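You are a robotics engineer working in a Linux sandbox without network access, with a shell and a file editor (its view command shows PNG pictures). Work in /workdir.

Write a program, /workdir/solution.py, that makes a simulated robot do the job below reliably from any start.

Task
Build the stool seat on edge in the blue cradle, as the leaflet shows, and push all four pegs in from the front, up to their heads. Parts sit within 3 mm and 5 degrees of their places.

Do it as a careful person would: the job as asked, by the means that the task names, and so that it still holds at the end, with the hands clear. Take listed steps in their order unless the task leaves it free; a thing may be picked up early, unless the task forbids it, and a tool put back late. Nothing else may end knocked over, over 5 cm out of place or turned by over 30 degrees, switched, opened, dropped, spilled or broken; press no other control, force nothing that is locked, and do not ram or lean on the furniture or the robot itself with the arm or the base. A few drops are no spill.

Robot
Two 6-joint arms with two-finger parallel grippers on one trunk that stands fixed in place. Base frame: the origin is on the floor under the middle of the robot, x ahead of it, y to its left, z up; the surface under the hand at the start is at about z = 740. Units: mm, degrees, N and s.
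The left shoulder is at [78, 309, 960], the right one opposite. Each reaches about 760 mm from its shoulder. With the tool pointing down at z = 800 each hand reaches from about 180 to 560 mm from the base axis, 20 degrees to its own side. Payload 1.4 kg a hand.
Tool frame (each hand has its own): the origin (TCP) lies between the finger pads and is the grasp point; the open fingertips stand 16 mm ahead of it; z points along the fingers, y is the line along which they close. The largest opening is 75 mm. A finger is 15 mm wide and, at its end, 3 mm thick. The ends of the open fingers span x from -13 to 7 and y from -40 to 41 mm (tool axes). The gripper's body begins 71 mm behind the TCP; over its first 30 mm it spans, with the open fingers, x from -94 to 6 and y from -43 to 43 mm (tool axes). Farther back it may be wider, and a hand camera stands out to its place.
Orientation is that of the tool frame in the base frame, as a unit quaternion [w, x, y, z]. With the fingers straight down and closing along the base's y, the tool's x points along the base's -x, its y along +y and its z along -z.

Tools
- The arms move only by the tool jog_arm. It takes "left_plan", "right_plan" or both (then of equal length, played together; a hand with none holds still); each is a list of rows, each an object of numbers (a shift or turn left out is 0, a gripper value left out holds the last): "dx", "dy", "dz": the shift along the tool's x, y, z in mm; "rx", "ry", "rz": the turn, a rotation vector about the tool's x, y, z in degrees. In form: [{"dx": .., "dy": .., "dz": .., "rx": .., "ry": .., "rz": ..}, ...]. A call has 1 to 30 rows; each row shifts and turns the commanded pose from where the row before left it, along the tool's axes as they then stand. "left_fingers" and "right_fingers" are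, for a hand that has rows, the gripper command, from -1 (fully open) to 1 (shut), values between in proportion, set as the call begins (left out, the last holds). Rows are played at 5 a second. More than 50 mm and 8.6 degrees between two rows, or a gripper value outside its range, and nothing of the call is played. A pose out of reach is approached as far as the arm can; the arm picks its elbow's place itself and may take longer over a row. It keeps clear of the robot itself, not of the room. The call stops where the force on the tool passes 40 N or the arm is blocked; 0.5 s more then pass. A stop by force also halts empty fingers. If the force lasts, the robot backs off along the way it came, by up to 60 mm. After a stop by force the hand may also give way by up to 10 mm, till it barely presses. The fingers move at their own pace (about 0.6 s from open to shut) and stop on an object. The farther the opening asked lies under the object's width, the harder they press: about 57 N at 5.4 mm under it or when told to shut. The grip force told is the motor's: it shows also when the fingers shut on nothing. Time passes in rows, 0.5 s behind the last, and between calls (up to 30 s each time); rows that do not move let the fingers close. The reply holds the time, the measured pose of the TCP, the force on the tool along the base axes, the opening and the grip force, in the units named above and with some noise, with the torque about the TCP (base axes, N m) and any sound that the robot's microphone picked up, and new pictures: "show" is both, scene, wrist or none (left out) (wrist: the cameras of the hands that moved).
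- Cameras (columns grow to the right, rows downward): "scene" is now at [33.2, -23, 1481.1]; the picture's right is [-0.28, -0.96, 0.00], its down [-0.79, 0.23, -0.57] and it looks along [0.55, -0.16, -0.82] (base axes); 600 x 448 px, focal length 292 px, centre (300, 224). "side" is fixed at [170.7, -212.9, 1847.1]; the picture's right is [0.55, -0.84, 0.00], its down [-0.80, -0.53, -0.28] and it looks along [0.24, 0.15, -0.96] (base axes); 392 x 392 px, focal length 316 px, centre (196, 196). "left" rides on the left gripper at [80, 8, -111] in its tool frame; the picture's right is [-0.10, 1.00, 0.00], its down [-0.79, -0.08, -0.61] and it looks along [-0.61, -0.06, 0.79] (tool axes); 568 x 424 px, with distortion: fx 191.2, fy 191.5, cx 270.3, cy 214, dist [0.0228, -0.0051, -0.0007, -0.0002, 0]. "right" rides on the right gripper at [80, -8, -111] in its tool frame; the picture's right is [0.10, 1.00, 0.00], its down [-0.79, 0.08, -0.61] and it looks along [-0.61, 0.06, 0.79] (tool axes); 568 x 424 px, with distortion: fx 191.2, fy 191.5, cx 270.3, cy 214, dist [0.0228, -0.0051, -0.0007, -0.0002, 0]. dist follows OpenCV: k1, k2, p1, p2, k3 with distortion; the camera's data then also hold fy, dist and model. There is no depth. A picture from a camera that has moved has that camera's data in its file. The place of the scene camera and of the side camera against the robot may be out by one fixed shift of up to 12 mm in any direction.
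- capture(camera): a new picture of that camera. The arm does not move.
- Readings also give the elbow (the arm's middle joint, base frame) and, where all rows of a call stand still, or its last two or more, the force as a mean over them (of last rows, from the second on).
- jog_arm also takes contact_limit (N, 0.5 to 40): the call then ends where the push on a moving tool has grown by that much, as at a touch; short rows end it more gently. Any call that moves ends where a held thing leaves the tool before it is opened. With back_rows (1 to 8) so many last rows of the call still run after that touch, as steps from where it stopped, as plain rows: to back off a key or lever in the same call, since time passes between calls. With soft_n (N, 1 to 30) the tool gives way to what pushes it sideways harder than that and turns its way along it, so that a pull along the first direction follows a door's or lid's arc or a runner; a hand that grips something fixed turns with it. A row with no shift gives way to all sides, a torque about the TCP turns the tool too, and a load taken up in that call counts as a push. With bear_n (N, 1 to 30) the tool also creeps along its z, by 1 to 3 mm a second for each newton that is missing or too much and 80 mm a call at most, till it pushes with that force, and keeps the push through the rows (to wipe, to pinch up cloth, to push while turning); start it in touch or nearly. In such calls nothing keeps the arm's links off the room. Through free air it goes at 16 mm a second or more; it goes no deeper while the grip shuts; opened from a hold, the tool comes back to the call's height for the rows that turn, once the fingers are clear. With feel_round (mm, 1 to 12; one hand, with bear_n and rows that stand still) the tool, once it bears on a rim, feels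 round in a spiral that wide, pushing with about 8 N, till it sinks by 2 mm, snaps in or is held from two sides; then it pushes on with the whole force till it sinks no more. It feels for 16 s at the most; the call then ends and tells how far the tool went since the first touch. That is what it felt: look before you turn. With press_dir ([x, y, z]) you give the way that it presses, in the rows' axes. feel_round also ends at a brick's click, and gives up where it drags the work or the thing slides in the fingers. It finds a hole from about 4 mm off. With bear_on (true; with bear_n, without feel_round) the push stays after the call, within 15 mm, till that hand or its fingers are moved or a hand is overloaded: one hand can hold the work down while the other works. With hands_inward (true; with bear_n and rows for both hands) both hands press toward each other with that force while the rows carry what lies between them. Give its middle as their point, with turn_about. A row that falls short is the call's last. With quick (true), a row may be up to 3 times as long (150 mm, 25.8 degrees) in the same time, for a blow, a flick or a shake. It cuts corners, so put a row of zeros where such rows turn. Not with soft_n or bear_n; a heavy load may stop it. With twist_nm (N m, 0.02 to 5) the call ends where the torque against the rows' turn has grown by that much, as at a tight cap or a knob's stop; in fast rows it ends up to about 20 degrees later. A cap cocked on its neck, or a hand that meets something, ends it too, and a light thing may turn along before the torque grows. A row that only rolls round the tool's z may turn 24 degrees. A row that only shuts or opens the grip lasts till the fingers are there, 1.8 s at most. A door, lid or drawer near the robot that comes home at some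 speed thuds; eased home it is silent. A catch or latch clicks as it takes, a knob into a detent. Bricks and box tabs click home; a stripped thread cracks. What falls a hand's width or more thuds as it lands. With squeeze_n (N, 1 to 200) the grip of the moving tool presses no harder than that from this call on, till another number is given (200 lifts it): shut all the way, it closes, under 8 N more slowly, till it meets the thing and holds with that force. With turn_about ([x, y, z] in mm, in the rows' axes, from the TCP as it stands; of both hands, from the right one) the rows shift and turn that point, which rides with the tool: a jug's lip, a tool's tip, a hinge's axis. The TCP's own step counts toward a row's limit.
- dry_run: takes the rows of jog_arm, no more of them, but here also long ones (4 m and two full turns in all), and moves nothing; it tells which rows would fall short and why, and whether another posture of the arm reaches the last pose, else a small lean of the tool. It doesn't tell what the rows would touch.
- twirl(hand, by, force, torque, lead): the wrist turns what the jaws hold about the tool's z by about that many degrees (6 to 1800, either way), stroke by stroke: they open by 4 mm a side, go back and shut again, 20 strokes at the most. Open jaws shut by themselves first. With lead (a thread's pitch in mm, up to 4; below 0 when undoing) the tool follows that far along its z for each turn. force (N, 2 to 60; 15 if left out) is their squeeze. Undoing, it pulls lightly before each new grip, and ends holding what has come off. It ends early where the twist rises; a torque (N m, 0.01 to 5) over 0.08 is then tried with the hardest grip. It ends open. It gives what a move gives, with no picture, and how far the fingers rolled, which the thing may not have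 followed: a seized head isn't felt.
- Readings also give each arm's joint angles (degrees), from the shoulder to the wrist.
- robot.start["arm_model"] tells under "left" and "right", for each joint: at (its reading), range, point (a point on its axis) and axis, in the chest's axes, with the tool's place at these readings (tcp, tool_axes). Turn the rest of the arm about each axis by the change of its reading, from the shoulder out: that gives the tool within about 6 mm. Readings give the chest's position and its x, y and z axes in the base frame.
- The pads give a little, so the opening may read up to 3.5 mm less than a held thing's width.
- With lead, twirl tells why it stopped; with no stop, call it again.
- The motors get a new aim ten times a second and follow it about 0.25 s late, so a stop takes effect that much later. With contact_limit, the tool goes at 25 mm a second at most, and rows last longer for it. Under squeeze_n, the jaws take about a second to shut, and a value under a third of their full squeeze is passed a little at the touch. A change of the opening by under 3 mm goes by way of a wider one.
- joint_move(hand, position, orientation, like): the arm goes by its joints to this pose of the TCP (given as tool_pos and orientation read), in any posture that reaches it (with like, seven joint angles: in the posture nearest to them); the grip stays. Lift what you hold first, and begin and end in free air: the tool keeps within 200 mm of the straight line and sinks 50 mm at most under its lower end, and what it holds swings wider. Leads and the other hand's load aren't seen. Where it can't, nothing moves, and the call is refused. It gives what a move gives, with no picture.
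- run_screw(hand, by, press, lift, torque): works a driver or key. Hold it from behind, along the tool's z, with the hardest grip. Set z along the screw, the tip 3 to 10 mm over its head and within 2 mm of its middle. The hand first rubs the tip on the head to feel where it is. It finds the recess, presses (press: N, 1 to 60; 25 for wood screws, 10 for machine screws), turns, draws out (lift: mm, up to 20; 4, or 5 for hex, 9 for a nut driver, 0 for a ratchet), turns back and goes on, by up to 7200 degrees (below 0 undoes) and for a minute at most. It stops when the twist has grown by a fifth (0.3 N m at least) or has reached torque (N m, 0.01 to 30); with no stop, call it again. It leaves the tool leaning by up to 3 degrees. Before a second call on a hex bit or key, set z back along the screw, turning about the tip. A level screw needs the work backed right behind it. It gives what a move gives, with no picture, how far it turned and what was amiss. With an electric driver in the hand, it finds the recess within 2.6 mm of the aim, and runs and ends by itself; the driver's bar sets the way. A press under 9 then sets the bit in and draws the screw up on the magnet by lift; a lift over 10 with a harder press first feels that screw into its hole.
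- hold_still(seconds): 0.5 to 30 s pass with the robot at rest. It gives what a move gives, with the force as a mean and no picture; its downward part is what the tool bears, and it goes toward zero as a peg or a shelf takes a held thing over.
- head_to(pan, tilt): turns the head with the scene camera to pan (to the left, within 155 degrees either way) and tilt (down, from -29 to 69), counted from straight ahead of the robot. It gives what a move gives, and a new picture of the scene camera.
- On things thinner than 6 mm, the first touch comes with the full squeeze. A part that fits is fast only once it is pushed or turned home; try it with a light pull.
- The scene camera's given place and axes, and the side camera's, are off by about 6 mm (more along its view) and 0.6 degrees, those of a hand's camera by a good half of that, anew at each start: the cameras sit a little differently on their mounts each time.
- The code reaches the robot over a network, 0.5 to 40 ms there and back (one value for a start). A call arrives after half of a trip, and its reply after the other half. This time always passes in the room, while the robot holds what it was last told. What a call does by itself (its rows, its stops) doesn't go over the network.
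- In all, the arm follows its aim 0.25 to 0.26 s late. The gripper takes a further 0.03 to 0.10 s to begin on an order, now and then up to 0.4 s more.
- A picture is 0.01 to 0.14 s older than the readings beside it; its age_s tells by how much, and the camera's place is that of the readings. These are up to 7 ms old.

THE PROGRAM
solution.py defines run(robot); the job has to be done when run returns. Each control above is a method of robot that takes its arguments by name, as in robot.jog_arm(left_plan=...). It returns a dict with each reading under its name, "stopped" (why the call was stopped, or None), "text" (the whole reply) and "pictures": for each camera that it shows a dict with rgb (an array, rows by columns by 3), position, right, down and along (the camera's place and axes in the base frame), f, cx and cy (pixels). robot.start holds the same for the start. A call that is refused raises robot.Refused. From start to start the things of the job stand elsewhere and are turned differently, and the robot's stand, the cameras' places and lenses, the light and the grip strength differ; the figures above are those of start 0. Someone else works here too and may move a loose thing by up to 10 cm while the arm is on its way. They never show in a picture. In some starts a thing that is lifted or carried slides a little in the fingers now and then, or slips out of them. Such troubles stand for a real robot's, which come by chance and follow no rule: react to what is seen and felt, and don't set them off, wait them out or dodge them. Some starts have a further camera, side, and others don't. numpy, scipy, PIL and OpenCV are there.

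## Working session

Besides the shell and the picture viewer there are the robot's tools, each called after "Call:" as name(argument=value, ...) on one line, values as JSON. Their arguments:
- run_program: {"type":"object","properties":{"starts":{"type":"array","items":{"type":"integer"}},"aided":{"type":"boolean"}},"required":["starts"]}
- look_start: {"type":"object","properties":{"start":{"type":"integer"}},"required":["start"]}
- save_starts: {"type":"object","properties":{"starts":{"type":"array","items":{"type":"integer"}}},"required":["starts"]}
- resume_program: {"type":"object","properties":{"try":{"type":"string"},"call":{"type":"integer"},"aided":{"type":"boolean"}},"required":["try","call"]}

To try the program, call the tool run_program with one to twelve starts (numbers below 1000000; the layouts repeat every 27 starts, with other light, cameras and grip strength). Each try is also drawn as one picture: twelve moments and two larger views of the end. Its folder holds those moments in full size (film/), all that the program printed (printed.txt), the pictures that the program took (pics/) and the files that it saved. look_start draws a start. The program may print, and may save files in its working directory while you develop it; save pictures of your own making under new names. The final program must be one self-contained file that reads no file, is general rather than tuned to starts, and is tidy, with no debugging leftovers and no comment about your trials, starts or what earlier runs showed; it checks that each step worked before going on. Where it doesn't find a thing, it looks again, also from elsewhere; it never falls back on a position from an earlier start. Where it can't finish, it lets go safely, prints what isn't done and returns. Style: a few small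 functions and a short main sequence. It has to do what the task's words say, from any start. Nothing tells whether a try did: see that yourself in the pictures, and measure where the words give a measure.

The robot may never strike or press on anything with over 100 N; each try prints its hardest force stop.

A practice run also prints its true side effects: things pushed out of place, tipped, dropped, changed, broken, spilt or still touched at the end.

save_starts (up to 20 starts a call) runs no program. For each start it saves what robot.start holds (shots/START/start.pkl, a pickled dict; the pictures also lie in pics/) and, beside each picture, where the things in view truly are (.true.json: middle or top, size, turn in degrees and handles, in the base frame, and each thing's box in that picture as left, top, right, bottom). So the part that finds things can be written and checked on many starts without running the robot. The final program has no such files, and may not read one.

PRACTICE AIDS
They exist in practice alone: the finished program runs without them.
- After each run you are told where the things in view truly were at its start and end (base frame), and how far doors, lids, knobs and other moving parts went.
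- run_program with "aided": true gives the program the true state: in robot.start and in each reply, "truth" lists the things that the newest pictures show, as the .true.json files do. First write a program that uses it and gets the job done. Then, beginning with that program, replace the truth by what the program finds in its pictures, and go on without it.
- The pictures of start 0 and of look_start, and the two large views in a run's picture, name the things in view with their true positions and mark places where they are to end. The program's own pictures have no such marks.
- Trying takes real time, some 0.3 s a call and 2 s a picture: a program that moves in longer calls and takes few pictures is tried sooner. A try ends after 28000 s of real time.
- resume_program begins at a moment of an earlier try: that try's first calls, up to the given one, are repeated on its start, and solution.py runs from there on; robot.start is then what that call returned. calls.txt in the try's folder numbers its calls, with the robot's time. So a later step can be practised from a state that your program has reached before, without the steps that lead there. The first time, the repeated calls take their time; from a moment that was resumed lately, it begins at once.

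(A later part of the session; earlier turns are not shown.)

```bash
cd /workdir; cat src/g_grasps.py src/h_steps.py
```

```text
# ---------------------------------------------------------------- choosing grasps

STANDBY = 22  # how far before its opening a part is first looked at
AWKWARD = 2.5  # a strain that is worth a hand-over


class Grasp:
    """A pose T of the tool in a part's axes, the width it holds, how little it is liked and its opening before."""

    def __init__(self, T, width, cost, gape=None):
        self.T, self.width, self.cost, self.gape = T, width, cost, gape or min(OPEN, width + 26)


def leaning(back, up, lean):
    """The tool at a point of the x-z plane, closing along y, its fingers leaning from down toward +x."""
    return shift(-back, 0, up) @ turn(y=180 - lean)


GRASPS = {
    RAIL: [Grasp(side @ leaning(back, 21 - width / 2 - max(lean - 40, 0) / 10 if width > 24 else 5 - max(lean - 40, 0) / 10, lean), width,
                 abs(lean - 20) / 30 + abs(back - 5) / 30 + (width > 24))
           for side, width in ((turn(z=90), 24), (turn(y=90) @ turn(z=90), 30))
           for lean in (-20, 0, 20, 35, 48, 60, 70) for back in (-55, -20, 0, 20, 55)],
    SLAT: [Grasp(leaning(back, up - 109, lean), 54, abs(lean - 68) / 10 + abs(up - 86) / 20 + abs(back - 4) / 5)
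           for lean, up in ((68, 86), (63, 84), (68, 96), (74, 98)) for back in (4, 8, 12.5)],
    PEG: [Grasp(T, 14, cost + (48 - gape) / 10, gape) for gape in (48, 35, 25) for T, cost in
          [(leaning(20.5, up, lean), abs(lean - 45) / 8) for lean, up in ((45, 12), (38, 12.5), (52, 11))]
          + [(shift(x=-11.5) @ turn(z=heading) @ leaning(lean / 3.5, 12, lean), 4)
             for heading, lean in ((0, 0), (0, 20), (180, 0), (180, 25), (180, 45))]],
}


def way_in(part_T, grasp, shape):
    """The direction in which the open hand comes up to a part."""
    if shape is SLAT and abs(part_T[2, 2]) > .7:
        return (part_T @ grasp.T)[:3, 2]
    return -UP


def strain(room, T, offsets, width):
    """How awkward the tool's pose T is, together with these shifts of it; infinite where it can't be."""
    q, worst = None, 0
    for offset in [np.zeros(3), *offsets]:
        q = room.arm.reach(shift(*offset) @ T, q)
        gap = -1 if q is None else room.clearance(q, width, load=False)
        if gap < 0:
            return np.inf
        worst = max(worst, max(0, 25 - room.arm.leeway(q)) / 10 + max(0, 55 - q[2], q[2] - 140) / 10 + max(0, 3 - gap) / 3)
    return worst


def least(options):
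    """The cheapest of some (cost, ...) options, or None if all are impossible."""
    best = min(options, key=lambda option: option[0], default=None)
    return best if best and best[0] < np.inf else None


def stand_off(room, T, way, back, width):
    """A free pose about so far before T along the way; where the wrist is cramped, one that is higher and steeper."""
    poses = [shift(*back * (raised * UP - share * way)) @ T @ turn(y=raised * back / 3)
             for share, raised in ((1, 0), (.7, 0), (.7, .5), (.5, 0), (.5, .5))]
    best = least((strain(room, P, [], width) + number / 2, P) for number, P in enumerate(poses))


def picks(bench, part, arm, grasps):
    """For each grasp that can pick the part up: its strain and the fitting one of the part's like poses."""
    foot = apply(inv(bench.cradle.T) @ part.T, part.shape.points)[:, 2].min()
    room = Room(bench, arm, floor=min(BOARD, foot), alone=True)

    def effort(T, grasp):
        way = way_in(T, grasp, part.shape)
        cost = strain(room, T @ grasp.T, (-12 * way, 45 * UP), grasp.gape)
        return np.inf if cost < np.inf and stand_off(room, T @ grasp.T, way, 90, grasp.gape) is None else cost

    found = {grasp: least((effort(T, grasp), T) for T in part.T @ SYMMETRIES[part.shape] if (T @ grasp.T)[2, 2] < -.15)
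             for grasp in grasps}
    return {grasp: best for grasp, best in found.items() if best}


def placings(bench, joint, arm, grasps, slack=0):
    """For each grasp that can put a part into the joint: its strain and the part's like pose there."""
    seat = bench.seat(joint)
    room = Room(bench, arm, more=[(joint.shape, seat)], floor=0, alone=True, slack=slack)
    back = -(joint.depth + STANDBY + 3 - slack) * bench.way(joint)
    found = {grasp: least((strain(room, seat @ S @ grasp.T, [back], grasp.width + 6), S)
                          for S in SYMMETRIES[joint.shape] if (seat @ S @ grasp.T)[2, 2] < -.15) for grasp in grasps}
    return {grasp: best for grasp, best in found.items() if best}


def costs(found):
    return {grasp: cost + grasp.cost for grasp, (cost, _) in found.items()}


def meeting(bench, shape, giver, gives, takes):
    """The best (cost, giver's grasp, taker's grasp, the part's pose, its like pose) for a hand-over."""
    options, taker = [], bench.other(giver)
    rooms = [Room(bench, arm, alone=True) for arm in (giver, taker)]
    pairs = [(gives[give] + takes[take], give, take, S) for give in gives for take in takes for S in SYMMETRIES[shape]
             if hands_apart(giver, give.T, give.gape, taker, S @ take.T, take.gape)]
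    for cost, give, take, S in sorted(pairs, key=lambda pair: pair[0])[:12]:
        for _ in range(40):
            pointing = turn(z=RNG.uniform(10, 70) * np.sign(-giver.pivots[0, 1])) @ turn(y=RNG.uniform(100, 170))
            T = shift(*RNG.uniform((330, -90, 960), (430, 90, 1100))) @ pointing @ turn(z=RNG.uniform(-120, 120)) @ inv(give.T)
            total = cost + strain(rooms[1], T @ S @ take.T, [-60 * (T @ S @ take.T)[:3, 2]], take.gape)
            if total < np.inf:
                options.append((total + strain(rooms[0], T @ give.T, [-50 * (T @ give.T)[:3, 2]], give.gape), give, take, T, S))
    return least(options)


def hands_apart(a, A, width_a, b, B, width_b):
    """Whether two hands at these poses keep clear of each other."""
    one, two = a.hand_balls(width_a, A)[:, None], b.hand_balls(width_b, B)
    return (norm(one[..., :3] - two[:, :3], axis=2) - one[..., 3] - two[:, 3]).min() > 12


def vantage(bench, arm, points, sight, distance, more=()):
    """A tool pose from which the hand's camera has the points in plain view, about along the sight line."""
    spot, room, options = np.mean(points, 0), Room(bench, arm, more), []
    heading = np.degrees(np.arctan2(*(spot - arm.pivots[0])[1::-1]))
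    for _ in range(1500):
        R = turn(z=heading + RNG.normal() * 30) @ leaning(0, 0, RNG.uniform(-10, 100)) @ turn(z=RNG.normal() * 25)
        x, y, far = RNG.normal() * .3, RNG.uniform(-.7, -.1), RNG.uniform(1, 2)
        ray = (R @ arm.mount)[:3, :3] @ (x, y, 1) / norm((x, y, 1))
        T = shift(*spot - far * distance * ray - (R @ arm.mount)[:3, 3]) @ R
        options.append((4 * norm(ray - sight / norm(sight)) + 3 * (far - 1) + 1.5 * np.hypot(x, y + .35), T))
    other = bench.other(arm)
    blockers, best = bench.standing() + hand_bodies(other.T, other.width), (np.inf, None)
    for cost, T in sorted(options, key=lambda option: option[0]):
        if cost > best[0]:
            break
        q, camera = arm.reach(T), T @ arm.mount
        if q is not None and room.clearance(q, OPEN) > 20:
            x, y, z = apply(inv(camera), points).T
            lost = (np.abs(x) > 1.25 * z) | (np.abs(y) > z) | hidden(camera[:3, 3], points, blockers + hand_bodies(T, OPEN))
            best = least([best, (cost + strain(room, T, [], OPEN) + 6 * lost.mean(), T)]) or best
    return best[1]


# ---------------------------------------------------------------- looking round

PARKED = np.array([-38, 4, 96, 78, 90, -30])


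def park(bench, arm):
    """Folds an arm back beside the bench, where it is in the way of neither the other nor the head's sight."""
    if np.abs(arm.q - PARKED).max() > 12:
        arm.follow(Room(bench, arm).route(PARKED) if bench.cradle else np.linspace(arm.q, PARKED, 12)[1:])


def fit_mount(arm, picture):
    """Corrects the camera's place on the hand by where it sees the fingers."""
    view = View(picture)
    view.T = arm.mount
    fingers = Shape([], [((FINGER_OUTLINE + (0, arm.width / 2, 0)) * (1, s, 1), (1, 0, 0)) for s in SIDES], 1.5)
    fit = Fit(view, [(fingers, EYE)], arm.mount, spread(4, .3), guesses=400)
    if fit.quality > .55:
        arm.mount = inv(fit.move) @ arm.mount


def find_cradle(bench, view):
    """The pose in which a view shows the cradle, its front toward the robot; or None."""
    poses = candidates(view, CRADLE, EYE, [TABLE], lambda points: norm(points[:, :2], axis=1) < 900)[:3]
    poses = [T @ turn(z=180 * (T[:2, 0] @ T[:2, 3] < 0)) for T in poses] + ([bench.cradle.T] * 2 if bench.cradle else [])
    fits = [(Fit(view, [(CRADLE, T), *((joint.shape, T @ joint.T) for joint in bench.built)], T,
                 spread(6, 6, 8, .5, .5, 1.5)), T) for T in poses]
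    log('cradle', [round(fit.quality, 2) for fit, T in fits])  #dbg
    best = least((-fit.quality, fit.move @ T) for fit, T in fits if fit.quality > (.55 if bench.cradle else .62))


def overview(bench):
    """Turns the head till it sees the cradle. Gives that view, set right by the cradle."""
    pan, tilt = bench.robot.start['head pan, tilt']
    for aside, lower in ((0, 0), (-20, 5), (20, -5), (-60, 0), (60, 0)):
        view = View(bench.robot.head_to(pan=pan + aside, tilt=min(tilt + lower, 68))['pictures']['scene'])
        view.blockers = bench.hands()
        seen = find_cradle(bench, view)
        if seen is not None:
            x, y, _, _, _, yaw = untwist(seen)
            T = shift(x, y, TABLE) @ turn(z=yaw)
            if not bench.cradle or norm(untwist(inv(bench.cradle.T) @ T) * (1, 1, 1, 0, 0, 5)) > 30:
                bench.cradle = Part(CRADLE, T)
            view.T = bench.cradle.T @ inv(seen) @ view.T
            return view
    raise Setback('the cradle is not to be seen')


def study_cradle(bench, arm):
    """Calibrates an arm by looking at the cradle from several sides."""
    for height, lean, heading, roll in ((210, 25, 1, 0), (130, 45, .3, 25), (150, 30, .8, -40), (100, 55, .7, 0)):
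        towards = bench.cradle.T[:2, 3] - arm.pivots[0, :2]
        facing = shift(*bench.cradle.T[:3, 3]) @ turn(z=heading * np.degrees(np.arctan2(towards[1], towards[0])))
        T = next((T for back in (50, 90, 20, 130, 170, 210) for T in [facing @ leaning(back, height, lean) @ turn(z=roll)]
                  if strain(Room(bench, arm, floor=60), T, [], OPEN) < 2), None)
        if T is not None:
            travel(bench, arm, T)
            bench.view(arm)
    if not arm.errors.any():
        raise Setback(f'the {arm.name} camera does not find the cradle')


def look_at(bench, arm, points, sight, distance):
    """Takes a hand's camera to where it sees the points, if there is such a place."""
    if arm.width < OPEN - 5:
        arm.fingers(OPEN)
    for _ in range(2):
        T = vantage(bench, arm, points, sight, distance)
        with contextlib.suppress(Setback):
            if T is not None:
                travel(bench, arm, T)
                return True
    return False


def survey(bench):
    """Finds the loose parts anew: with the head, then with the hands' cameras, from further sides if need be."""
    for arm in bench.arms:
        park(bench, arm)
    views = [overview(bench)]
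    take_stock(bench, views)
    for number, (arm, y) in enumerate(zip(bench.arms * 3, (230, -310, 100, -150, 380, -420))):
        if number > (1 if bench.setbacks < 2 else 3) and not any(map(bench.missing, SYMMETRIES)):
            break
        park(bench, bench.other(arm))
        if not arm.errors.any():
            study_cradle(bench, arm)
        points = apply(bench.cradle.T, [(x, y + aside, 25) for x in (-120, 0, 120) for aside in (-100, -30, 30, 100)])
        if look_at(bench, arm, points, bench.cradle.T[:3, :3] @ (.35, RNG.normal() * .15 * (number > 1) + .2 * (y == 230), -1), 320):
            views.append(bench.view(arm))
        if number:
            take_stock(bench, views)
    bench.surveyed = True
    print('survey', len(views), *sorted(f"{'rsp'[[RAIL, SLAT, PEG].index(p.shape)]}{p.score:.2f}" for p in bench.loose))  #dbg


# ---------------------------------------------------------------- picking, handing over, laying down

def sight(bench, arm, part, wary=False):
    """Looks at a part that is to be picked; if wary, its edges alone don't prove that it is there."""
    view = bench.view(arm)
    found = bench.refit(view, part) and not (wary and likeness(bench, view, part)[0] < .12)
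    log('sight', found, round(likeness(bench, view, part)[0], 2), part.T[:3, 3], np.sqrt(np.diag(part.cov)))  #dbg
    if not found:
        raise Setback('the part is not where it was')


def close_on(bench, arm, part, grasp, way, halts):
    """Brings the open hand round a part, guided by its camera at halts so far before it, and shuts it."""
    arm.fingers(grasp.gape)
    part.cov = part.cov + resting(part.shape) * np.diag((1, 1, .1, .3, .3, 1))
    for back in halts:
        T = stand_off(Room(bench, arm), part.T @ grasp.T, way, back, arm.width)
        if T is None:
            raise Setback('the part cannot be reached')
        travel(bench, arm, T)
        sight(bench, arm, part, wary=back > 50 and part.shape is not PEG)
    arm.way_out = -55 * way
    for _ in range(3):
        arm.settle(part.T @ grasp.T, way)
        sight(bench, arm, part)
        miss = untwist(inv(part.T @ grasp.T) @ arm.T)
        log('miss', miss.round(1))  #dbg
        if norm(miss[:3] * (1, .6, 1)) < 2.7 and norm(miss[3:]) < 2:
            break
    arm.fingers(0)
    if not -5 < arm.width - grasp.width < 2.5:
        raise Setback(f'the fingers closed to {arm.width:.0f} mm, not on the part')
    arm.held, arm.grip, arm.grip_cov = part, between_pads(inv(arm.T) @ part.T), spread(1.5, .6, 1.5, 2.5, 1, 1)


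def between_pads(grip):
    """A part's pose in the tool's axes once the pads have centred and squared it."""
    normal = grip[:3, np.argmax(np.abs(grip[1, :3]))]
    grip = turn(*np.degrees(np.cross(normal * np.sign(normal[1]), (0, 1, 0)))) @ grip
    return shift(y=-grip[1, 3]) @ grip


def track_load(bench, arm, view, doubt=0):
    """Corrects the pose of the part in a hand by a view; it may have slid in the fingers."""
    down = np.r_[arm.T[2, :3] * (1, 0, 1), 0, 0, 0] * min(12, arm.held.shape.size / 6)
    fit, slid = (PartFit(view, arm.held.shape, arm.T @ arm.grip, arm.T, arm.grip_cov + slip + doubt, bench.standing(), 400)
                 for slip in (spread(.4, .2, .4, .4, .7, .3), spread(3, 1, 3, 1.5, 7, 1.5) + np.outer(down, down)))
    if slid.weight > .7 * fit.weight and slid.quality > fit.quality + .06:
        fit = slid
    note(view, 'held' if fit is not slid else 'SLID', fit, [(arm.held.shape, fit.raw)], bench.standing())  #dbg
    if fit.found:
        arm.grip, arm.grip_cov = twist(fit.twist) @ arm.grip, fit.cov
    return fit.found


def pick(bench, arm, part, grasp, T):
    """Picks a part up; T is the one of its like poses that the grasp is meant for."""
    park(bench, bench.other(arm))
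    part.T = T
    close_on(bench, arm, part, grasp, way_in(T, grasp, part.shape), (90, 40))
    bench.loose.remove(part)
    arm.way_out = 45 * UP
    arm.leave()
    track_load(bench, arm, bench.view(arm))
    log('picked', untwist(arm.grip @ grasp.T).round(1))  #dbg


def let_go(arm, way_out):
    arm.relax()
    width, arm.held, arm.way_out = arm.width + (11 if arm.held.shape is SLAT else 18), None, way_out
    arm.fingers(width)
    arm.leave()


def hand_over(bench, giver, take, T, like):
    """Holds the part out at T; the other hand takes it, and the first one lets go."""
    part, taker = giver.held, bench.other(giver)
    park(bench, taker)
    travel(bench, giver, T @ inv(giver.grip))
    track_load(bench, giver, bench.view(giver))
    part.T, part.cov, giver.held = giver.T @ giver.grip @ like, spread(3, 1.5), None
    bench.loose.append(part)
    try:
        close_on(bench, taker, part, take, (part.T @ take.T)[:3, 2], [45])
    finally:
        bench.loose.remove(part)
        giver.held = part
    taker.way_out = None
    giver.relax()
    giver.held, giver.way_out = None, -50 * giver.T[:3, 2]
    giver.fingers(giver.width + 30)
    giver.leave()
    track_load(bench, taker, bench.view(taker))
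    log('taken', untwist(taker.grip @ take.T).round(1))  #dbg
    park(bench, giver)


def lay_down(bench, arm, fitting):
    """Lays the held part on the bench, if possible so that it can be picked up in one of the fitting grasps."""
    part, room, options = arm.held, Room(bench, arm, floor=0, alone=True, slack=4), []
    things = Room(bench, arm, floor=-50)
    rests = [rest for _, shape, rest in RESTS if shape is part.shape]
    for attempt in range(4000):
        drop = max(0, attempt / 40 - 50)  # for a grasp that keeps the part from being set right down
        place = shift(*RNG.uniform((-150, -330), (60, 330))) @ turn(z=RNG.uniform(0, 360)) @ rests[RNG.integers(len(rests))]
        x, y, _ = apply(place, part.shape.points).T
        bare = np.abs(y).max() < 135
        T = bench.cradle.T @ shift(z=drop + (1 if bare else BOARD)) @ place
        if x.min() < -175 or things.gap(with_radius(apply(T, part.shape.points[::5]), 0)) < 20:
            continue
        best = least((strain(room, T @ S @ inv(arm.grip), [45 * UP], arm.width + 12), T @ S)
                     for S in SYMMETRIES[part.shape] if (T @ S @ inv(arm.grip))[2, 2] < -.3)
        if best:
            again = [cost + fitting[hand][grasp] for hand in bench.arms
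                     for grasp, (cost, _) in picks(bench, Part(part.shape, T), hand, fitting[hand]).items()]
            options.append((best[0] + drop + 3 * (not bare) + min([20, *again]), best[1]))
        if len(options) > 40:
            break
    if not options:
        raise Setback('there is no room to lay the part down')
    T = least(options)[1]
    log('lay', least(options)[0], untwist(inv(bench.cradle.T) @ T))  #dbg
    park(bench, bench.other(arm))
    travel(bench, arm, shift(z=35) @ T @ inv(arm.grip))
    track_load(bench, arm, bench.view(arm))
    arm.way_out = 45 * UP
    arm.settle(T @ inv(arm.grip), -UP)
    part.T, part.cov = T, resting(part.shape)
    bench.loose.append(part)
    let_go(arm, 55 * UP)


def takings(shape, giver, taker, fitting):
    """The grasps in which to take a part over: those that fit the joint, or else such that it can be handed back."""
    if shape is PEG:
        return {}
    return fitting[taker] or {grasp: grasp.cost + 3 for grasp in GRASPS[shape] if any(
        hands_apart(taker, grasp.T, grasp.gape, giver, S @ last.T, last.gape) for last in fitting[giver] for S in SYMMETRIES[shape])}


def best_pick(bench, shape, fitting):
    """The arm, part, grasp and like pose to pick with: straight for the joint, else for a hand-over, else anyhow."""
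    found = {(arm, part): picks(bench, part, arm, GRASPS[shape]) for arm in bench.arms for part in bench.loose if part.shape is shape}
    best = least((cost + fitting[arm][grasp], arm, part, grasp) for (arm, part), some in found.items()
                 for grasp, (cost, _) in some.items() if grasp in fitting[arm])
    if not best or best[0] > AWKWARD + 2:
        plans = {(arm, part): meeting(bench, shape, arm, costs(some), takings(shape, arm, bench.other(arm), fitting))
                 for (arm, part), some in found.items()}
        best = least([(plan[0], *key, plan[1]) for key, plan in plans.items() if plan] + [best or (np.inf,)])
    best = best or least((cost, *key, grasp) for key, some in found.items() for grasp, cost in costs(some).items())
    if not best:
        raise Setback('no such part is within reach')
    log('pick', round(best[0], 1), best[1].name, best[2].T[:3, 3], untwist(best[3].T))  #dbg
    return *best[1:], found[best[1:3]][best[3]][1]


def fetch(bench, joint):
    """Gets a part into a hand so that it can be put into the joint. Gives that arm."""
    shape = joint.shape
    fitting = {arm: costs(placings(bench, joint, arm, GRASPS[shape])) for arm in bench.arms}
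    for _ in range(5):
        if not bench.loads():
            if not bench.surveyed:
                survey(bench)
            pick(bench, *best_pick(bench, shape, fitting))
        arm = next(arm for arm in bench.arms if arm.held)
        held = Grasp(inv(arm.grip), arm.width, 0)
        placing = placings(bench, joint, arm, [held], slack=4)
        effort, like = placing.get(held, (np.inf, None))
        plan = effort > AWKWARD and meeting(bench, shape, arm, {held: 0}, takings(shape, arm, bench.other(arm), fitting))
        log('effort', round(effort, 1), plan and round(plan[0], 1))  #dbg
        if placing and not (plan and plan[0] < effort + 1):
            arm.grip = arm.grip @ inv(like)
            return arm
        if plan:
            hand_over(bench, arm, *plan[2:])
        else:
            lay_down(bench, arm, fitting)
    raise Setback('the part could not be got into a fitting grasp')
```

```bash
cd /workdir; cat src/i_joining.py; cat dev/dbg.py; cat dev/build.py; cat tmp/sub.py tmp/lg.sh
```

```text
# ---------------------------------------------------------------- putting in

SEARCH = 1.6 * np.array([(0, 0), (0, 0), (1, 0), (-1, 0), (0, 1), (0, -1)])  # where to try, beside an opening as it is seen


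def watch(bench, joint, arm):
    """Takes a hand's camera to where it sees the joint well. Tells whether there is such a place."""
    seat = bench.seat(joint)
    points = np.vstack([joint.tips - back * joint.axis for back in (joint.depth + 1, 40, 60)])
    if joint.shape is RAIL:
        sight = (1, 0, .15 if joint is TOP else -.6)
        return look_at(bench, arm, apply(seat, points - (13, 0, 0)), seat[:3, :3] @ sight, 190)
    side = np.sign(apply(inv(seat), arm.pivots[0])[1])
    return look_at(bench, arm, apply(seat, points), seat[:3, :3] @ (.5, -side, -.4), 160)


def view_work(bench, joint, arm):
    """A new view from a hand's camera, and how the parts that a joint goes into have swayed, if they show."""
    bench.sway = EYE
    view = bench.view(arm, steady=TOP not in joint.hosts)
    if not joint.hosts:
        return view, EYE
    A = adjoint(inv(arm.T) @ bench.seat(BOTTOM))
    play = spread(.7, .7, .2, .1, 2.5 if TOP in joint.hosts else 1 if joint is TOP else .5, .3)
    fit = bench.fit(view, joint.hosts, arm.T, arm.doubt() + A @ play @ A.T)
    return view, fit.move if fit.found else None


def observe(bench, joint, arm, eyes):
    """Looks at the held part and at what it is to go into; gives how far it has to go, and how far it is off."""
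    looks = [(eye, *view_work(bench, joint, eye)) for eye in eyes]
    sways, seen = [sway for _, _, sway in looks if sway is not None], False
    if not sways:
        raise Setback('the work is not to be seen in its place')
    bench.sway = sways[0]
    for eye, view, sway in looks:
        if eye is arm:
            seen |= track_load(bench, arm, view)
        elif sway is not None:
            view.T = bench.sway @ inv(sway) @ view.T
            seen |= track_load(bench, arm, view, arm.doubt() + spread(1.2, .6))
        log('    ', eye.name[0], untwist(inv(bench.seat(joint)) @ arm.T @ arm.grip).round(1), np.round(bench.offset(joint, arm.T @ arm.grip), 1), 'sway', None if sway is None else untwist(inv(bench.cradle.T @ joint.T) @ sway @ bench.cradle.T @ joint.T).round(1)[[0, 1, 2, 4]])  #dbg
    if not seen:
        raise Setback('the part is not to be seen in the hand')
    return bench.offset(joint, arm.T @ arm.grip)


def short_of(bench, joint, arm, togo, offset=0):
    """The pose of the tool that leaves its part so far short of the seat, and by the offset beside it."""
    return bench.seat(joint) @ shift(*offset - togo * joint.axis) @ inv(arm.grip)


def line_up(bench, joint, arm, eyes):
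    """Brings the held part to rest right before its opening, where arm and grip are measured anew."""
    for attempt in range(5):
        arm.settle(short_of(bench, joint, arm, joint.depth + 7), bench.way(joint))
        if observe(bench, joint, arm, eyes)[1] < 2 + attempt / 2:
            return
    raise Setback('the part cannot be lined up')


def push_in(bench, joint, arm, eyes, offset):
    """Runs the held part into its opening and pushes it on, step by step. Gives how far it then has to go."""
    togo, stalls, force = joint.depth - 1.5, 0, 0 if TOP in joint.hosts else 1.5 if joint in PEGS else 2.5
    arm.settle(short_of(bench, joint, arm, joint.depth + 3, offset), bench.way(joint), beyond=10)
    for _ in range(12):
        before, (togo, aside) = togo, observe(bench, joint, arm, eyes)
        stalls = stalls + 1 if before - togo < 1.5 else 0
        log('  push', round(togo, 1), stalls, 'aside', round(aside, 1), offset, truth_near(bench, joint))  #dbg
        missed = togo > joint.depth + 1.5 or togo > joint.depth - 1.2 and (stalls > 1 or aside > 2.2 + norm(offset))
        stuck = stalls > (0 if togo < joint.caught - 4 else 3) or norm(untwist(bench.sway)[3:]) > 3.5
        if togo < joint.enough or missed or stuck:
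            break
        arm.advance(short_of(bench, joint, arm, max(togo - 8, joint.enough - 4), offset))
        if stalls and force:
            arm.shove(min(stalls, 2) * force * bench.way(joint), apply(arm.T @ arm.grip, joint.tips.mean(0)))
    return togo


def gauge(bench, joint, eye):
    """Measures how far the part in a joint has yet to go. Tells whether it is there; None if the work doesn't show."""
    view, sway = view_work(bench, joint, eye)
    if sway is None:
        return None
    bench.sway, along = sway, np.r_[joint.axis, 0, 0, 0]
    play, others = spread(.35, .3 + 60 / joint.shape.size) + 25 * np.outer(along, along), bench.standing(joint)
    poses = [bench.seat(joint) @ shift(*-togo * joint.axis) for togo in (0, max(bench.built[joint], 8))]
    fit = max((PartFit(view, joint.shape, T, T @ shift(*.6 * joint.tips.mean(0)), play, others) for T in poses),
              key=lambda fit: fit.quality)
    note(view, 'gauge', fit, [(joint.shape, fit.raw)], others)  #dbg
    if fit.found and along @ fit.cov @ along < 1:
        bench.built[joint] = bench.offset(joint, fit.T)[0]
    log('  gauge', eye.name, round(bench.offset(joint, fit.T)[0], 1), 'sd', np.sqrt(along @ fit.cov @ along).round(2), untwist(inv(bench.seat(joint)) @ fit.T).round(1), truth_near(bench, joint))  #dbg
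    bench.sway = EYE
    return bool(fit.found)


def insert(bench, joint):
    """Fetches a part, lines it up, pushes it into the joint and lets go."""
    arm = fetch(bench, joint)
    other = bench.other(arm)
    park(bench, other)
    travel(bench, arm, short_of(bench, joint, arm, joint.depth + STANDBY))
    eyes = [arm]
    if joint is not BOTTOM and watch(bench, joint, other):
        eyes = [other] if joint is TOP else [arm, other]
    arm.way_out = -35 * bench.way(joint)
    observe(bench, joint, arm, eyes)
    for offset in SEARCH @ np.eye(3)[joint.axis == 0]:
        line_up(bench, joint, arm, eyes)
        togo = push_in(bench, joint, arm, eyes, offset)
        if togo < joint.caught:
            bench.built[joint] = max(togo, 2 * joint.home)
            let_go(arm, -60 * arm.T[:3, 2] if joint in SLATS else -50 * bench.way(joint))
            if joint not in PEGS:  # these are always pressed home
                gauge(bench, joint, eyes[-1])
            return
    raise Setback('the part did not go in')


def prodding(bench, joint):
    """The arm and the tool's pose that set the shut fingertips on the part's back, when it is home."""
    back = {PEG: (-22.5, 0, 0), SLAT: (0, 0, 109), RAIL: (0, RNG.choice(SIDES) * PITCH / 2, 15)}[joint.shape]
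    spot, corner = bench.seat(joint) @ shift(*back), shift(12 if joint.shape is PEG else -7, 0, -16)
    poses = [(abs(heading) / 20 + abs(lean - 55) / 10, spot @ turn(z=heading) @ leaning(0, 0, lean) @ corner)
             for heading in (0, -20, 20) for lean in (55, 48, 62)]
    rooms = [Room(bench, arm, floor=0, but=[joint], alone=True) for arm in bench.arms]
    best = least((cost + strain(room, T, [-45 * bench.way(joint)], 0) + norm((room.arm.T - T)[:3, 3]) / 200, room.arm, T)
                 for room in rooms for cost, T in poses)
    if not best:
        raise Setback('no hand reaches the part')
    return best[1:]


def press_home(bench, joint):
    """Presses a part that stands proud home with the fingertips, while the other hand watches."""
    arm, T = prodding(bench, joint)
    eye, way, beyond = bench.other(arm), bench.way(joint), 8
    park(bench, eye)
    arm.fingers(0)
    travel(bench, arm, shift(*-(bench.built[joint] + 25) * way) @ T)
    sway = view_work(bench, joint, arm)[1]
    T = T if sway is None else sway @ T
    eye = eye if watch(bench, joint, eye) else arm
    if not gauge(bench, joint, eye) and not (there := gauge(bench, joint, arm)):
        if there is not None:
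            del bench.built[joint]
        raise Setback('the part is not to be seen in its joint')
    for _ in range(6):
        before = bench.built[joint]
        arm.way_out = -(25 + beyond) * way
        arm.settle(shift(*-(before + 4) * way) @ T, way, beyond=int(before + 4 + beyond))
        arm.leave()
        gauge(bench, joint, eye)
        if max(before, bench.built[joint]) <= joint.home:
            return
        beyond = min(beyond + bench.built[joint] + 2, 22)
    if bench.built[joint] > joint.home:
        raise Setback('the part does not go home')


# ---------------------------------------------------------------- the job

PATIENCE = 20  # setbacks


def back_off(bench):
    """After a setback: notes what the hands still hold and takes them clear."""
    bench.sway, bench.surveyed = EYE, False
    for arm in bench.arms:
        with contextlib.suppress(Setback):
            if arm.held:
                arm.fingers(0)
        if arm.width < EMPTY:
            arm.held = None
        with contextlib.suppress(Setback):
            if not arm.held and arm.way_out is not None:
                arm.fingers(arm.width + 20)
            arm.leave()


def unfinished(bench):
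    return [joint for joint in JOINTS if bench.built.get(joint, np.inf) > joint.home]


def build(bench):
    """Works through the joints in their order, and goes on after setbacks."""
    while unfinished(bench) and bench.setbacks < PATIENCE:
        joint = unfinished(bench)[0]
        try:
            if not bench.cradle:
                survey(bench)
            log('##', joint.name, bench.built.get(joint))  #dbg
            snap(bench)  #dbg
            (press_home if joint in bench.built else insert)(bench, joint)
            print(short(joint), f'{bench.built[joint]:.1f}', end='; ')  #dbg
        except (Setback, bench.robot.Refused) as why:
            print(f'{joint.name}: {why}')
            log('!!', traceback.format_exc()[-900:])  #dbg
            bench.setbacks += 1
            back_off(bench)


def finish(bench):
    """Lays down what is still held, takes the hands clear and tells what isn't done."""
    for arm in bench.arms * 3:
        with contextlib.suppress(Setback, bench.robot.Refused):
            if arm.held:
                lay_down(bench, arm, dict.fromkeys(bench.arms, {}))
    for arm in bench.arms:
        with contextlib.suppress(Setback, bench.robot.Refused):
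            if arm.held:
                let_go(arm, 50 * UP)
            park(bench, arm)
    left = ', '.join(joint.name for joint in unfinished(bench))
    print(f'Not done: {left}.' if left else 'The seat is built and all four pegs are home.')


def run(robot):
    bench = Bench(robot)
    for arm in bench.arms:
        fit_mount(arm, robot.start['pictures'][arm.name])
    build(bench)
    finish(bench)
import sys,pickle,os,time,atexit,traceback
np.set_printoptions(suppress=True,precision=2,linewidth=200)
DBG=dict(n=0,log=[],verbose=True)
def note(view,what,fit,bodies,others):
    if what=='part' and sys._getframe(2).f_code.co_name in('sightings','support'): return
    if not hasattr(view,'im'):
        DBG['n']+=1;view.n=DBG['n'];view.lines=0
        view.im=(255*cv2.resize(view.image[...,::-1],None,fx=2.5,fy=2.5,interpolation=cv2.INTER_CUBIC).clip(0,1)**.85).astype(np.uint8)
    nm={id(s):n for n,s in dict(RAIL=RAIL,SLAT=SLAT,PEG=PEG,CRADLE=CRADLE,SOCKET=SOCKET,PALM=PALM,F0=FINGERS[0],F1=FINGERS[1]).items()};enc=lambda B:[(nm.get(id(s)),T) for s,T in B]
    a=getattr(view,'arm',None)
    rec=dict(n=view.n,what=what,T=view.T,focal=view.focal,centre=view.centre,dist=view.distortion,bodies=enc(bodies),others=enc(others),blockers=enc(view.blockers),q=fit.quality,w=fit.weight,twist=fit.twist,cov=fit.cov)
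    if view.lines==0: rec['jpg']=cv2.imencode('.png',view.raw)[1]
    if a: rec.update(arm=a.name,reading=a.reading,side=a.side,aim=a.aim,mount=a.mount,load=a.held is not None)
    rec['truth']=DBG.get('truth')
    pickle.dump(rec,open('views.pkl','ab'))
    if what=='near': bodies=bodies[:0] or bodies
    col=dict(fixed=(0,255,0),part=(255,0,255),held=(255,0,0)).get(what,(0,0,255))
    for u in outline(view,bodies,others)[1]: cv2.circle(view.im,tuple(np.round(((u+.5)*2.5-.5)*16).astype(int)),12,col,-1,cv2.LINE_AA,4)
    t=f'{what} q{fit.quality:.2f} w{fit.weight:.0f} {fit.twist.round(1)}'
    cv2.putText(view.im,f'{view.n} '+t,(8,view.im.shape[0]-12-24*view.lines),0,.7,col,2);view.lines+=1
    os.makedirs('ov',exist_ok=True);cv2.imwrite(f'ov/{view.n:03d}.jpg',view.im,[1,90])
    open('fits.txt','a').write(f'{view.n} {t}\n')
def jlog(a,path,run,free):
    e=a.q-path[-1];J=a.chain(a.q)[2]
    pickle.dump(dict(arm=a.name,q=a.q,lead=a.aim-a.reading,side=a.side,run=run,free=free,e=e,n=len(path),last=path[-1]-path[-2] if len(path)>1 else 0*e,load=a.held is not None,J=J,T=a.T,f=a.robot.last[a.name+'_ft_force'],m=a.robot.last[a.name+'_torque']),open('joints.pkl','ab'))
    open('fits.txt','a').write(f'     {a.name[0]} e={e.round(2)} side={a.side.astype(int)} run={run.round(1)} -> {(a.T[:3,:3]@(J@e)[:3]).round(1)}\n')
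class Spy:
    def __init__(s,r): s.r=r;s.start=r.start;s.Refused=r.Refused;s.n=0;s.last=r.start
    def __getattr__(s,k):
        f=getattr(s.r,k)
        def g(**a):
            o=f(**a);s.n+=1;s.last=o;DBG['truth']=[(t['name'],t['centre'],t['yaw'],t['tilt']) for t in o.get('truth') or []]
            open('fits.txt','a').write(f'  call {s.n} {k} t={o.get("t")} {o.get("stopped") or ""} {[x for x in o if "sound" in x or "reach" in x or "hear" in x]} w={o.get("left_width")},{o.get("right_width")} {[o[x] for x in o if "sound" in x] or ""}\n')
            return o
        return g
def log(*a): print(*a,file=open('fits.txt','a'))
def snap(bench):
    r=bench.robot
    for o in [bench]+bench.arms: o.robot=None
    names={id(j):i for i,j in enumerate(JOINTS)};sh={id(s):n for n,s in dict(RAIL=RAIL,SLAT=SLAT,PEG=PEG,CRADLE=CRADLE,SOCKET=SOCKET).items()}
    class P(pickle.Pickler):
        def persistent_id(s,o): return ('J',names[id(o)]) if id(o) in names else ('S',sh[id(o)]) if id(o) in sh else ('C',o.__name__) if o is Bench or o is Arm or o is Part else None
    P(open(f'snap_{r.n}.pkl','wb')).dump(bench)
    for o in [bench]+bench.arms: o.robot=r
    log('SNAP call',r.n)
def unsnap(f,robot):
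    class U(pickle.Unpickler):
        def persistent_load(s,k): return JOINTS[k[1]] if k[0]=='J' else globals()[k[1]]
    b=U(open(f,'rb')).load()
    for o in [b]+b.arms: o.robot=robot
    return b
def truth_near(b,j):
    C=b.cradle.T;out=[]
    for n,c,yaw,tilt in DBG.get('truth') or []:
        k=n.split()[-1];l=apply(inv(C),c)
        if any(dict(rail=RAIL,slat=SLAT,peg=PEG).get(k) is x.shape and norm(l-x.T[:3,3])<45 for x in [j]+j.hosts[:1]): out.append(f'{k}{l.round().astype(int)}{tilt}')
    return ' '.join(out)

plain_run=run
def run(robot): plain_run(Spy(robot))
PATIENCE=6
def short(j): return ''.join(w[0] for w in j.name.split() if w not in('of','the'))
import glob,sys
src=''.join(open(f).read() for f in sorted(glob.glob('/workdir/src/[a-y]_*.py')))
if len(sys.argv)>1 and sys.argv[1]=='final':
    src=''.join(l for l in src.splitlines(True) if not l.rstrip().endswith('#dbg'))
    open('/workdir/solution.py','w').write(src)
else:
    open('/workdir/dev/lib.py','w').write(src)
    open('/workdir/solution.py','w').write(src+''.join('\n'+open('/workdir/dev/'+f+'.py').read() for f in sys.argv[1:]))
def sub(f,a,b,c=1):
    f='/workdir/src/'+[x for x in __import__('os').listdir('/workdir/src') if x.startswith(f)][0] if len(f)==1 else f
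    s=open(f).read();assert a in s,(f,a);open(f,'w').write(s.replace(a,b,c))
#!/bin/bash
# lg.sh RUN [from-pattern] [n]  : condensed log
grep -v "^  call\|^     [lr] e=\|^[0-9]* part\|^    [ ~(a-z].*[a-z(]*(.*)$\|^ *File\|^ *[~^]*$\|^SNAP\|Traceback" /workdir/runs/$1/fits.txt | awk -v p="$2" '$0~p{f=1} f' | awk '/^[0-9]+ (fixed|near|held|SLID|gauge) /{ if($1!=n){printf "%s%s",(n?"\n":""),$1;n=$1}; printf " %s%s/%s",substr($2,1,1),substr($3,2),substr($4,2); next} {gsub(/  +/," ");printf " |%s",$0}' | cut -c1-${4:-230} | head -${3:-60}; echo
```

```bash
cd /workdir; ls runs | tail -10; for r in runs/042*; do echo == $r; cat $r/printed.txt | cut -c1-900; done; grep -n "would meet\|posture" runs/042*/fits.txt | cut -c1-260 | head -20
```

```text
040_start58
041_start3
042_start64
042_start65
042_start66
042_start67
042_start68
042_start69
042_start70
042_start71
== runs/042_start64
survey 7 p0.31 p0.41 p0.44 r0.45 r0.66 s0.33 s0.37 s0.56
br 0.3; left slat: the part is not where it was
survey 7 p0.45 p0.53 r0.54 s0.40 s0.51 s0.52
ls 1.8; middle slat: the part is not where it was
survey 7 p0.38 p0.46 p0.52 r0.43 s0.49
middle slat: the part is not where it was
survey 7 p0.35 p0.38 p0.55 r0.56 s0.49 s0.53
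ms 1.9; rs 1.9; tr 0.0; lptr 5.8; lptr 0.1; rptr 4.3; rptr 0.6; lpbr 7.8; lpbr 0.6; right peg of the bottom rail: no such part is within reach
survey 7
right peg of the bottom rail: no such part is within reach
survey 5 p0.34
rpbr 5.0; right peg of the bottom rail: the part does not go home
Not done: right peg of the bottom rail.
== runs/042_start65
survey 7 p0.48 p0.57 p0.58 r0.52 r0.68 s0.62 s0.63 s0.67
br 0.4; ls -0.8; ms 1.6; rs -0.2; tr -0.9; lptr 3.6; lptr 1.2; rptr 5.2; rptr -0.0; left peg of the bottom rail: the part is not where it was
survey 3 p0.39 p0.45
lpbr 3.9; lpbr 0.8; rpbr 7.5; rpbr 0.1; The seat is built and all four pegs are home.
== runs/042_start66
survey 3 p0.35 p0.39 p0.44 p0.56 r0.41 r0.63 s0.43 s0.57 s0.60
br 0.0; ls -0.0; ms 0.2; rs 0.8; tr -0.0; lptr 7.9; left peg of the top rail: the right arm stopped: out of reach
left peg of the top rail: the part does not go home
lptr 1.3; survey 5 p0.43 p0.58 p0.58
rptr 6.1; rptr -0.3; left peg of the bottom rail: the part did not go in
lpbr 4.6; lpbr 1.0; survey 5 p0.56
rpbr 7.7; rpbr 1.0; The seat is built and all four pegs are home.
== runs/042_start67
survey 3 p0.35 p0.37 p0.45 p0.50 r0.66 r0.71 s0.53 s0.55 s0.67
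br 1.8; ls 1.9; ms -0.3; rs 2.1; top rail: the right arm stopped: stopped in row 14 (right hand): the held thing left the tool; the commanded pose is now the measured one
survey 5 p0.33 p0.39 p0.52 p0.56 r0.60
tr -0.2; left peg of the top rail: the right arm stopped: stopped in row 1 (right hand): the force on the tool passed its limit at 40 N (the readings are from after the stop); the commanded pose is now the measured one
survey 5 p0.39 p0.41 p0.45 p0.66
lptr 6.1; lptr 0.1; rptr 3.6; rptr 0.1; lpbr 4.8; lpbr 0.2; rpbr 4.6; rpbr 1.8; The seat is built and all four pegs are home.
== runs/042_start68
survey 3 p0.42 p0.45 p0.48 p0.59 r0.74 r0.75 s0.47 s0.61 s0.67
br 1.5; ls 1.4; middle slat: the left arm stopped: out of reach
ms 0.1; survey 3 p0.48 p0.51 p0.58 p0.61 r0.73 s0.63
rs 2.0; tr 0.4; left peg of the top rail: the part did not go in
lptr 7.0; lptr -0.4; survey 5 p0.42 p0.53 p0.62
rptr 5.5; rptr 0.1; lpbr 4.8; lpbr 0.7; rpbr 4.3; rpbr 0.4; The seat is built and all four pegs are home.
== runs/042_start69
survey 3 p0.44 p0.45 p0.55 p0.64 r0.60 r0.71 s0.44 s0.51 s0.59
br -0.2; ls 1.1; ms -0.1; rs -0.7; top rail: the left arm stopped: out of reach
top rail: the left arm stopped: out of reach
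tr 0.1; survey 5 p0.49 p0.50 p0.50 p0.63
lptr 3.6; lptr 0.2; rptr 7.7; rptr 0.2; lpbr 4.7; lpbr 0.1; rpbr 6.3; rpbr -0.0; The seat is built and all four pegs are home.
== runs/042_start70
survey 5 p0.41 p0.52 p0.57 p0.74 r0.50 r0.63 s0.58 s0.59 s0.66
br -1.3; ls 1.6; ms -0.6; rs 1.7; top rail: the left arm stopped: out of reach
tr -0.2; survey 3 p0.44 p0.51 p0.56 p0.61
lptr 4.3; lptr -0.3; rptr 7.1; rptr -0.4; lpbr 4.6; left peg of the bottom rail: the part does not go home
lpbr 0.8; survey 5 p0.52
rpbr 4.8; rpbr 0.7; The seat is built and all four pegs are home.
== runs/042_start71
survey 5 p0.40 p0.45 p0.45 p0.56 r0.59 r0.62 s0.41 s0.55 s0.74
br -0.5; ls 1.7; ms -0.6; rs 0.2; top rail: the right hand does not reach far enough
top rail: the part is not where it was
top rail: the part is not where it was
top rail: the part is not where it was
top rail: the part is not where it was
top rail: the part is not where it was
Not done: top rail, left peg of the top rail, right peg of the top rail, left peg of the bottom rail, right peg of the bottom rail.
runs/042_start66/fits.txt:850:right hand out of reach, approached as far as the arm can: row 5 (row 5: the arm would meet the other arm; short by 4.0 mm and 0.0 degrees)
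runs/042_start66/fits.txt:919:right hand out of reach, approached as far as the arm can: row 16 (row 16: the arm would meet the other arm; short by 3.0 mm and 0.0 degrees)
runs/042_start66/fits.txt:950:right hand out of reach, approached as far as the arm can: row 18 (row 18: the arm would meet the other arm; short by 3.0 mm and 0.0 degrees)
runs/042_start68/fits.txt:316:left hand out of reach, approached as far as the arm can: row 9 (row 9: the arm would meet the other arm; short by 4.0 mm and 0.0 degrees)
runs/042_start69/fits.txt:561:left hand out of reach, approached as far as the arm can: row 2 (row 2: the arm can't take that pose from this posture; short by 12.0 mm and 2.0 degrees)
runs/042_start69/fits.txt:619:left hand out of reach, approached as far as the arm can: row 22 (row 22: the arm would meet the robot's body; short by 11.0 mm and 2.0 degrees)
runs/042_start70/fits.txt:546:left hand out of reach, approached as far as the arm can: row 9 (row 9: the arm can't take that pose from this posture; short by 18.0 mm and 2.0 degrees)
runs/042_start71/fits.txt:158:right hand out of reach, approached as far as the arm can: row 24 (row 24: the arm would meet the robot's body; short by 4.0 mm and 2.0 degrees)
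```

```bash
cd /workdir; cat tmp/sn.py; cat tmp/ev.py; cat tmp/plan.py; cat dev/x11.py; cat dev/x2.py
```

```text
import sys,glob;sys.path[:0]=['/workdir/dev','/workdir/tmp']
from lib import *
exec(open('/workdir/dev/dbg.py').read())
def load(run,n): return unsnap(f'/workdir/runs/{run}/snap_{n}.pkl',None)
def show(b):
    print(' cradle',untwist(b.cradle.T).round(1),[f"{'rsp'[[RAIL,SLAT,PEG].index(p.shape)]}{p.score:.2f}{p.T[:3,3].round().astype(int)}{'U' if p.T[2,2]>.9 else ''}" for p in b.loose],'sock',[p.T[:2,3].round().astype(int).tolist() for p in b.sockets])
if __name__=='__main__':
    for n in sorted(int(f.split('_')[-1][:-4]) for f in glob.glob(f'/workdir/runs/{sys.argv[1]}/snap*')):
        if len(sys.argv)<3 or n>=int(sys.argv[2]): print(n,end='');show(load(sys.argv[1],n))
"""estimate vs truth in observe(): parse fits.txt"""
import sys,re,glob,pickle,numpy as np
np.set_printoptions(suppress=True,precision=1,linewidth=200)
def loadall(f):
    f=open(f,'rb');o=[]
    try:
        while 1:o.append(pickle.load(f))
    except Exception: return o
def rows(run):
    V={r['n']:r for r in loadall(f'/workdir/runs/{run}/views.pkl') for r in [dict(n=r['n'],truth=r['truth'])]}
    j=None;n=None
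    for l in open(f'/workdir/runs/{run}/fits.txt'):
        if l.startswith('## '): j=re.sub(r' (None|[-0-9.]+)$','',l[3:].strip())
        m=re.match(r'(\d+) (held|SLID)',l)
        if m: n=int(m.group(1))
        m=re.match(r' +([lr]) \[([^]]*)\] \[',l)
        if m: yield j,n,m.group(1),np.array(m.group(2).split(),float),V[n]['truth']
if __name__=='__main__':
  for d in sorted(glob.glob('/workdir/runs/042_*')):
    run=d.split('/')[-1];out=[]
    for j,n,eye,est,truth in rows(run):
        if j!='top rail': continue
        S=np.array([c for k,c,_,_ in truth if 'slat' in k]);R=[(np.array(c),t) for k,c,_,t in truth if 'rail' in k and c[2]>950]
        if len(S)<3 or not R: continue
        rel=R[0][0]-S.mean(0)-(0,0,95);t=R[0][1]
        if est[2]>25: out.append(f'{eye}{(est[:3]-rel).round(1)}t{min(t,180-t)}/{np.hypot(*est[3:5]):.0f}'.replace('  ',' ').replace('[ ','['))
    print(run[4:],' '.join(out[:9]))
import sys,time;sys.path[:0]=['/workdir/dev','/workdir/tmp']
import lib
from fake import *
lib.log=lambda *a:None
def job(s):
    b=fake(s);out=[];pr=[];t=time.time()
    for a in b.arms: a.reading=PARKED.astype(float)
    for j in JOINTS:
        fit={a:costs(placings(b,j,a,GRASPS[j.shape])) for a in b.arms};txt=''.join(a.name[0].upper() for a in b.arms if fit[a])+':'
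        try: a,p,g,T=best_pick(b,j.shape,fit)
        except Setback: out.append(txt+'NOPICK');b.built[j]=0;continue
        c=picks(b,p,a,[g])[g][0];b.loose.remove(p);txt+=a.name[0]+f'{c:.0f}'
        for k in range(3):
            h=Grasp(g.T@twist(RNG.normal(size=6)*[1.5,0,1.5,0,1.5,0]),g.width,0);pl=placings(b,j,a,[h],4)
            e=pl[h][0] if pl else np.inf
            plan=e>AWKWARD and meeting(b,j.shape,a,{h:0},takings(j.shape,a,b.other(a),fit))
            if pl and not(plan and plan[0]<e+1): txt+=f'+{pl[h][0]:.0f}';break
            if not plan: txt+='LAY';break
            a=b.other(a);g=plan[2];txt+=f'>{plan[0]:.0f}'
        else: txt+='LOOP'
        out.append(txt);b.built[j]=0
        try: pr.append(prodding(b,j)[0].name[0])
        except Setback: pr.append('-')
    return f'{s} {time.time()-t:.0f}s '+' '.join(out)+' '+''.join(pr)
if __name__=='__main__':
    from multiprocessing import Pool
    for r in Pool(2).imap(job,list(map(int,sys.argv[1:])) or range(27)): print(r,flush=True)
def run(robot):
    robot=Spy(robot);b=unsnap('/workdir/runs/032_start58/snap_182.pkl',robot)
    recs=[];f=open('/workdir/runs/032_start58/views.pkl','rb')
    try:
        while 1: recs.append(pickle.load(f))
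    except EOFError: pass
    for n,a in ((86,b.arms[0]),(87,b.arms[1])):
        r=[r for r in recs if r['n']==n][0];a.aim,a.side=r['aim'].copy(),r['side'].copy();a.read(robot.start)
    a=b.arms[0];j=SLATS[2]
    P=lambda:untwist(inv(b.seat(j))@a.T@turn(y=-(180-68)))
    def show(t):
        print(t,P().round(1),'lead',(a.aim-a.reading).round(1),truth_near(b,j))
    show('start')
    a.fingers(a.width+11);show('open')
    MODE=open('/workdir/tmp/mode').read().strip()
    if MODE=='look':
        b.view(a);show('view')
        for k in range(5):
            a.follow(a.line(shift(*-6*a.T[:3,2])@a.T,6),free=False);b.view(a);show('step')
    else:
        a.way_out=-60*a.T[:3,2];a.leave()
    b.view(b.arms[1]);show('end')
import re
def run(robot):
    b=Bench(Spy(robot));out=[]
    for a in b.arms: park(b,a)
    a=b.arms[0]
    for n in range(260):
        if n<80: q0=np.array([47,49,90,-35,132,11])+RNG.normal(size=6)*(6,6,8,12,8,10)*(n>0)
        elif n<120: q0=np.array([46,37,103,-26,133,23])+RNG.normal(size=6)*(6,6,8,12,8,10)*(n>80)
        else: q0=RNG.uniform((-40,-20,40,-80,30,-100),(80,80,170,85,150,100))
        path=np.linspace(a.aim,q0,31)[1:]
        P=[a.chain(q)[0] for q in [a.aim,*path]]
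        rows=[dict(zip(('dx','dy','dz','rx','ry','rz'),untwist(inv(x)@y).tolist())) for x,y in zip(P,P[1:])]
        try: t=robot.dry_run(**{a.name+'_plan':rows})['text']
        except robot.Refused as e: t='every refused'
        out.append((path,t))
        if 'every' not in t:
            k=int(re.search(r'row (\d+)',t).group(1))-1
            log(n,path[k].round(),P[k+1][:3,3].round(),t[:150])
    pickle.dump(out,open('dry.pkl','wb'))
```

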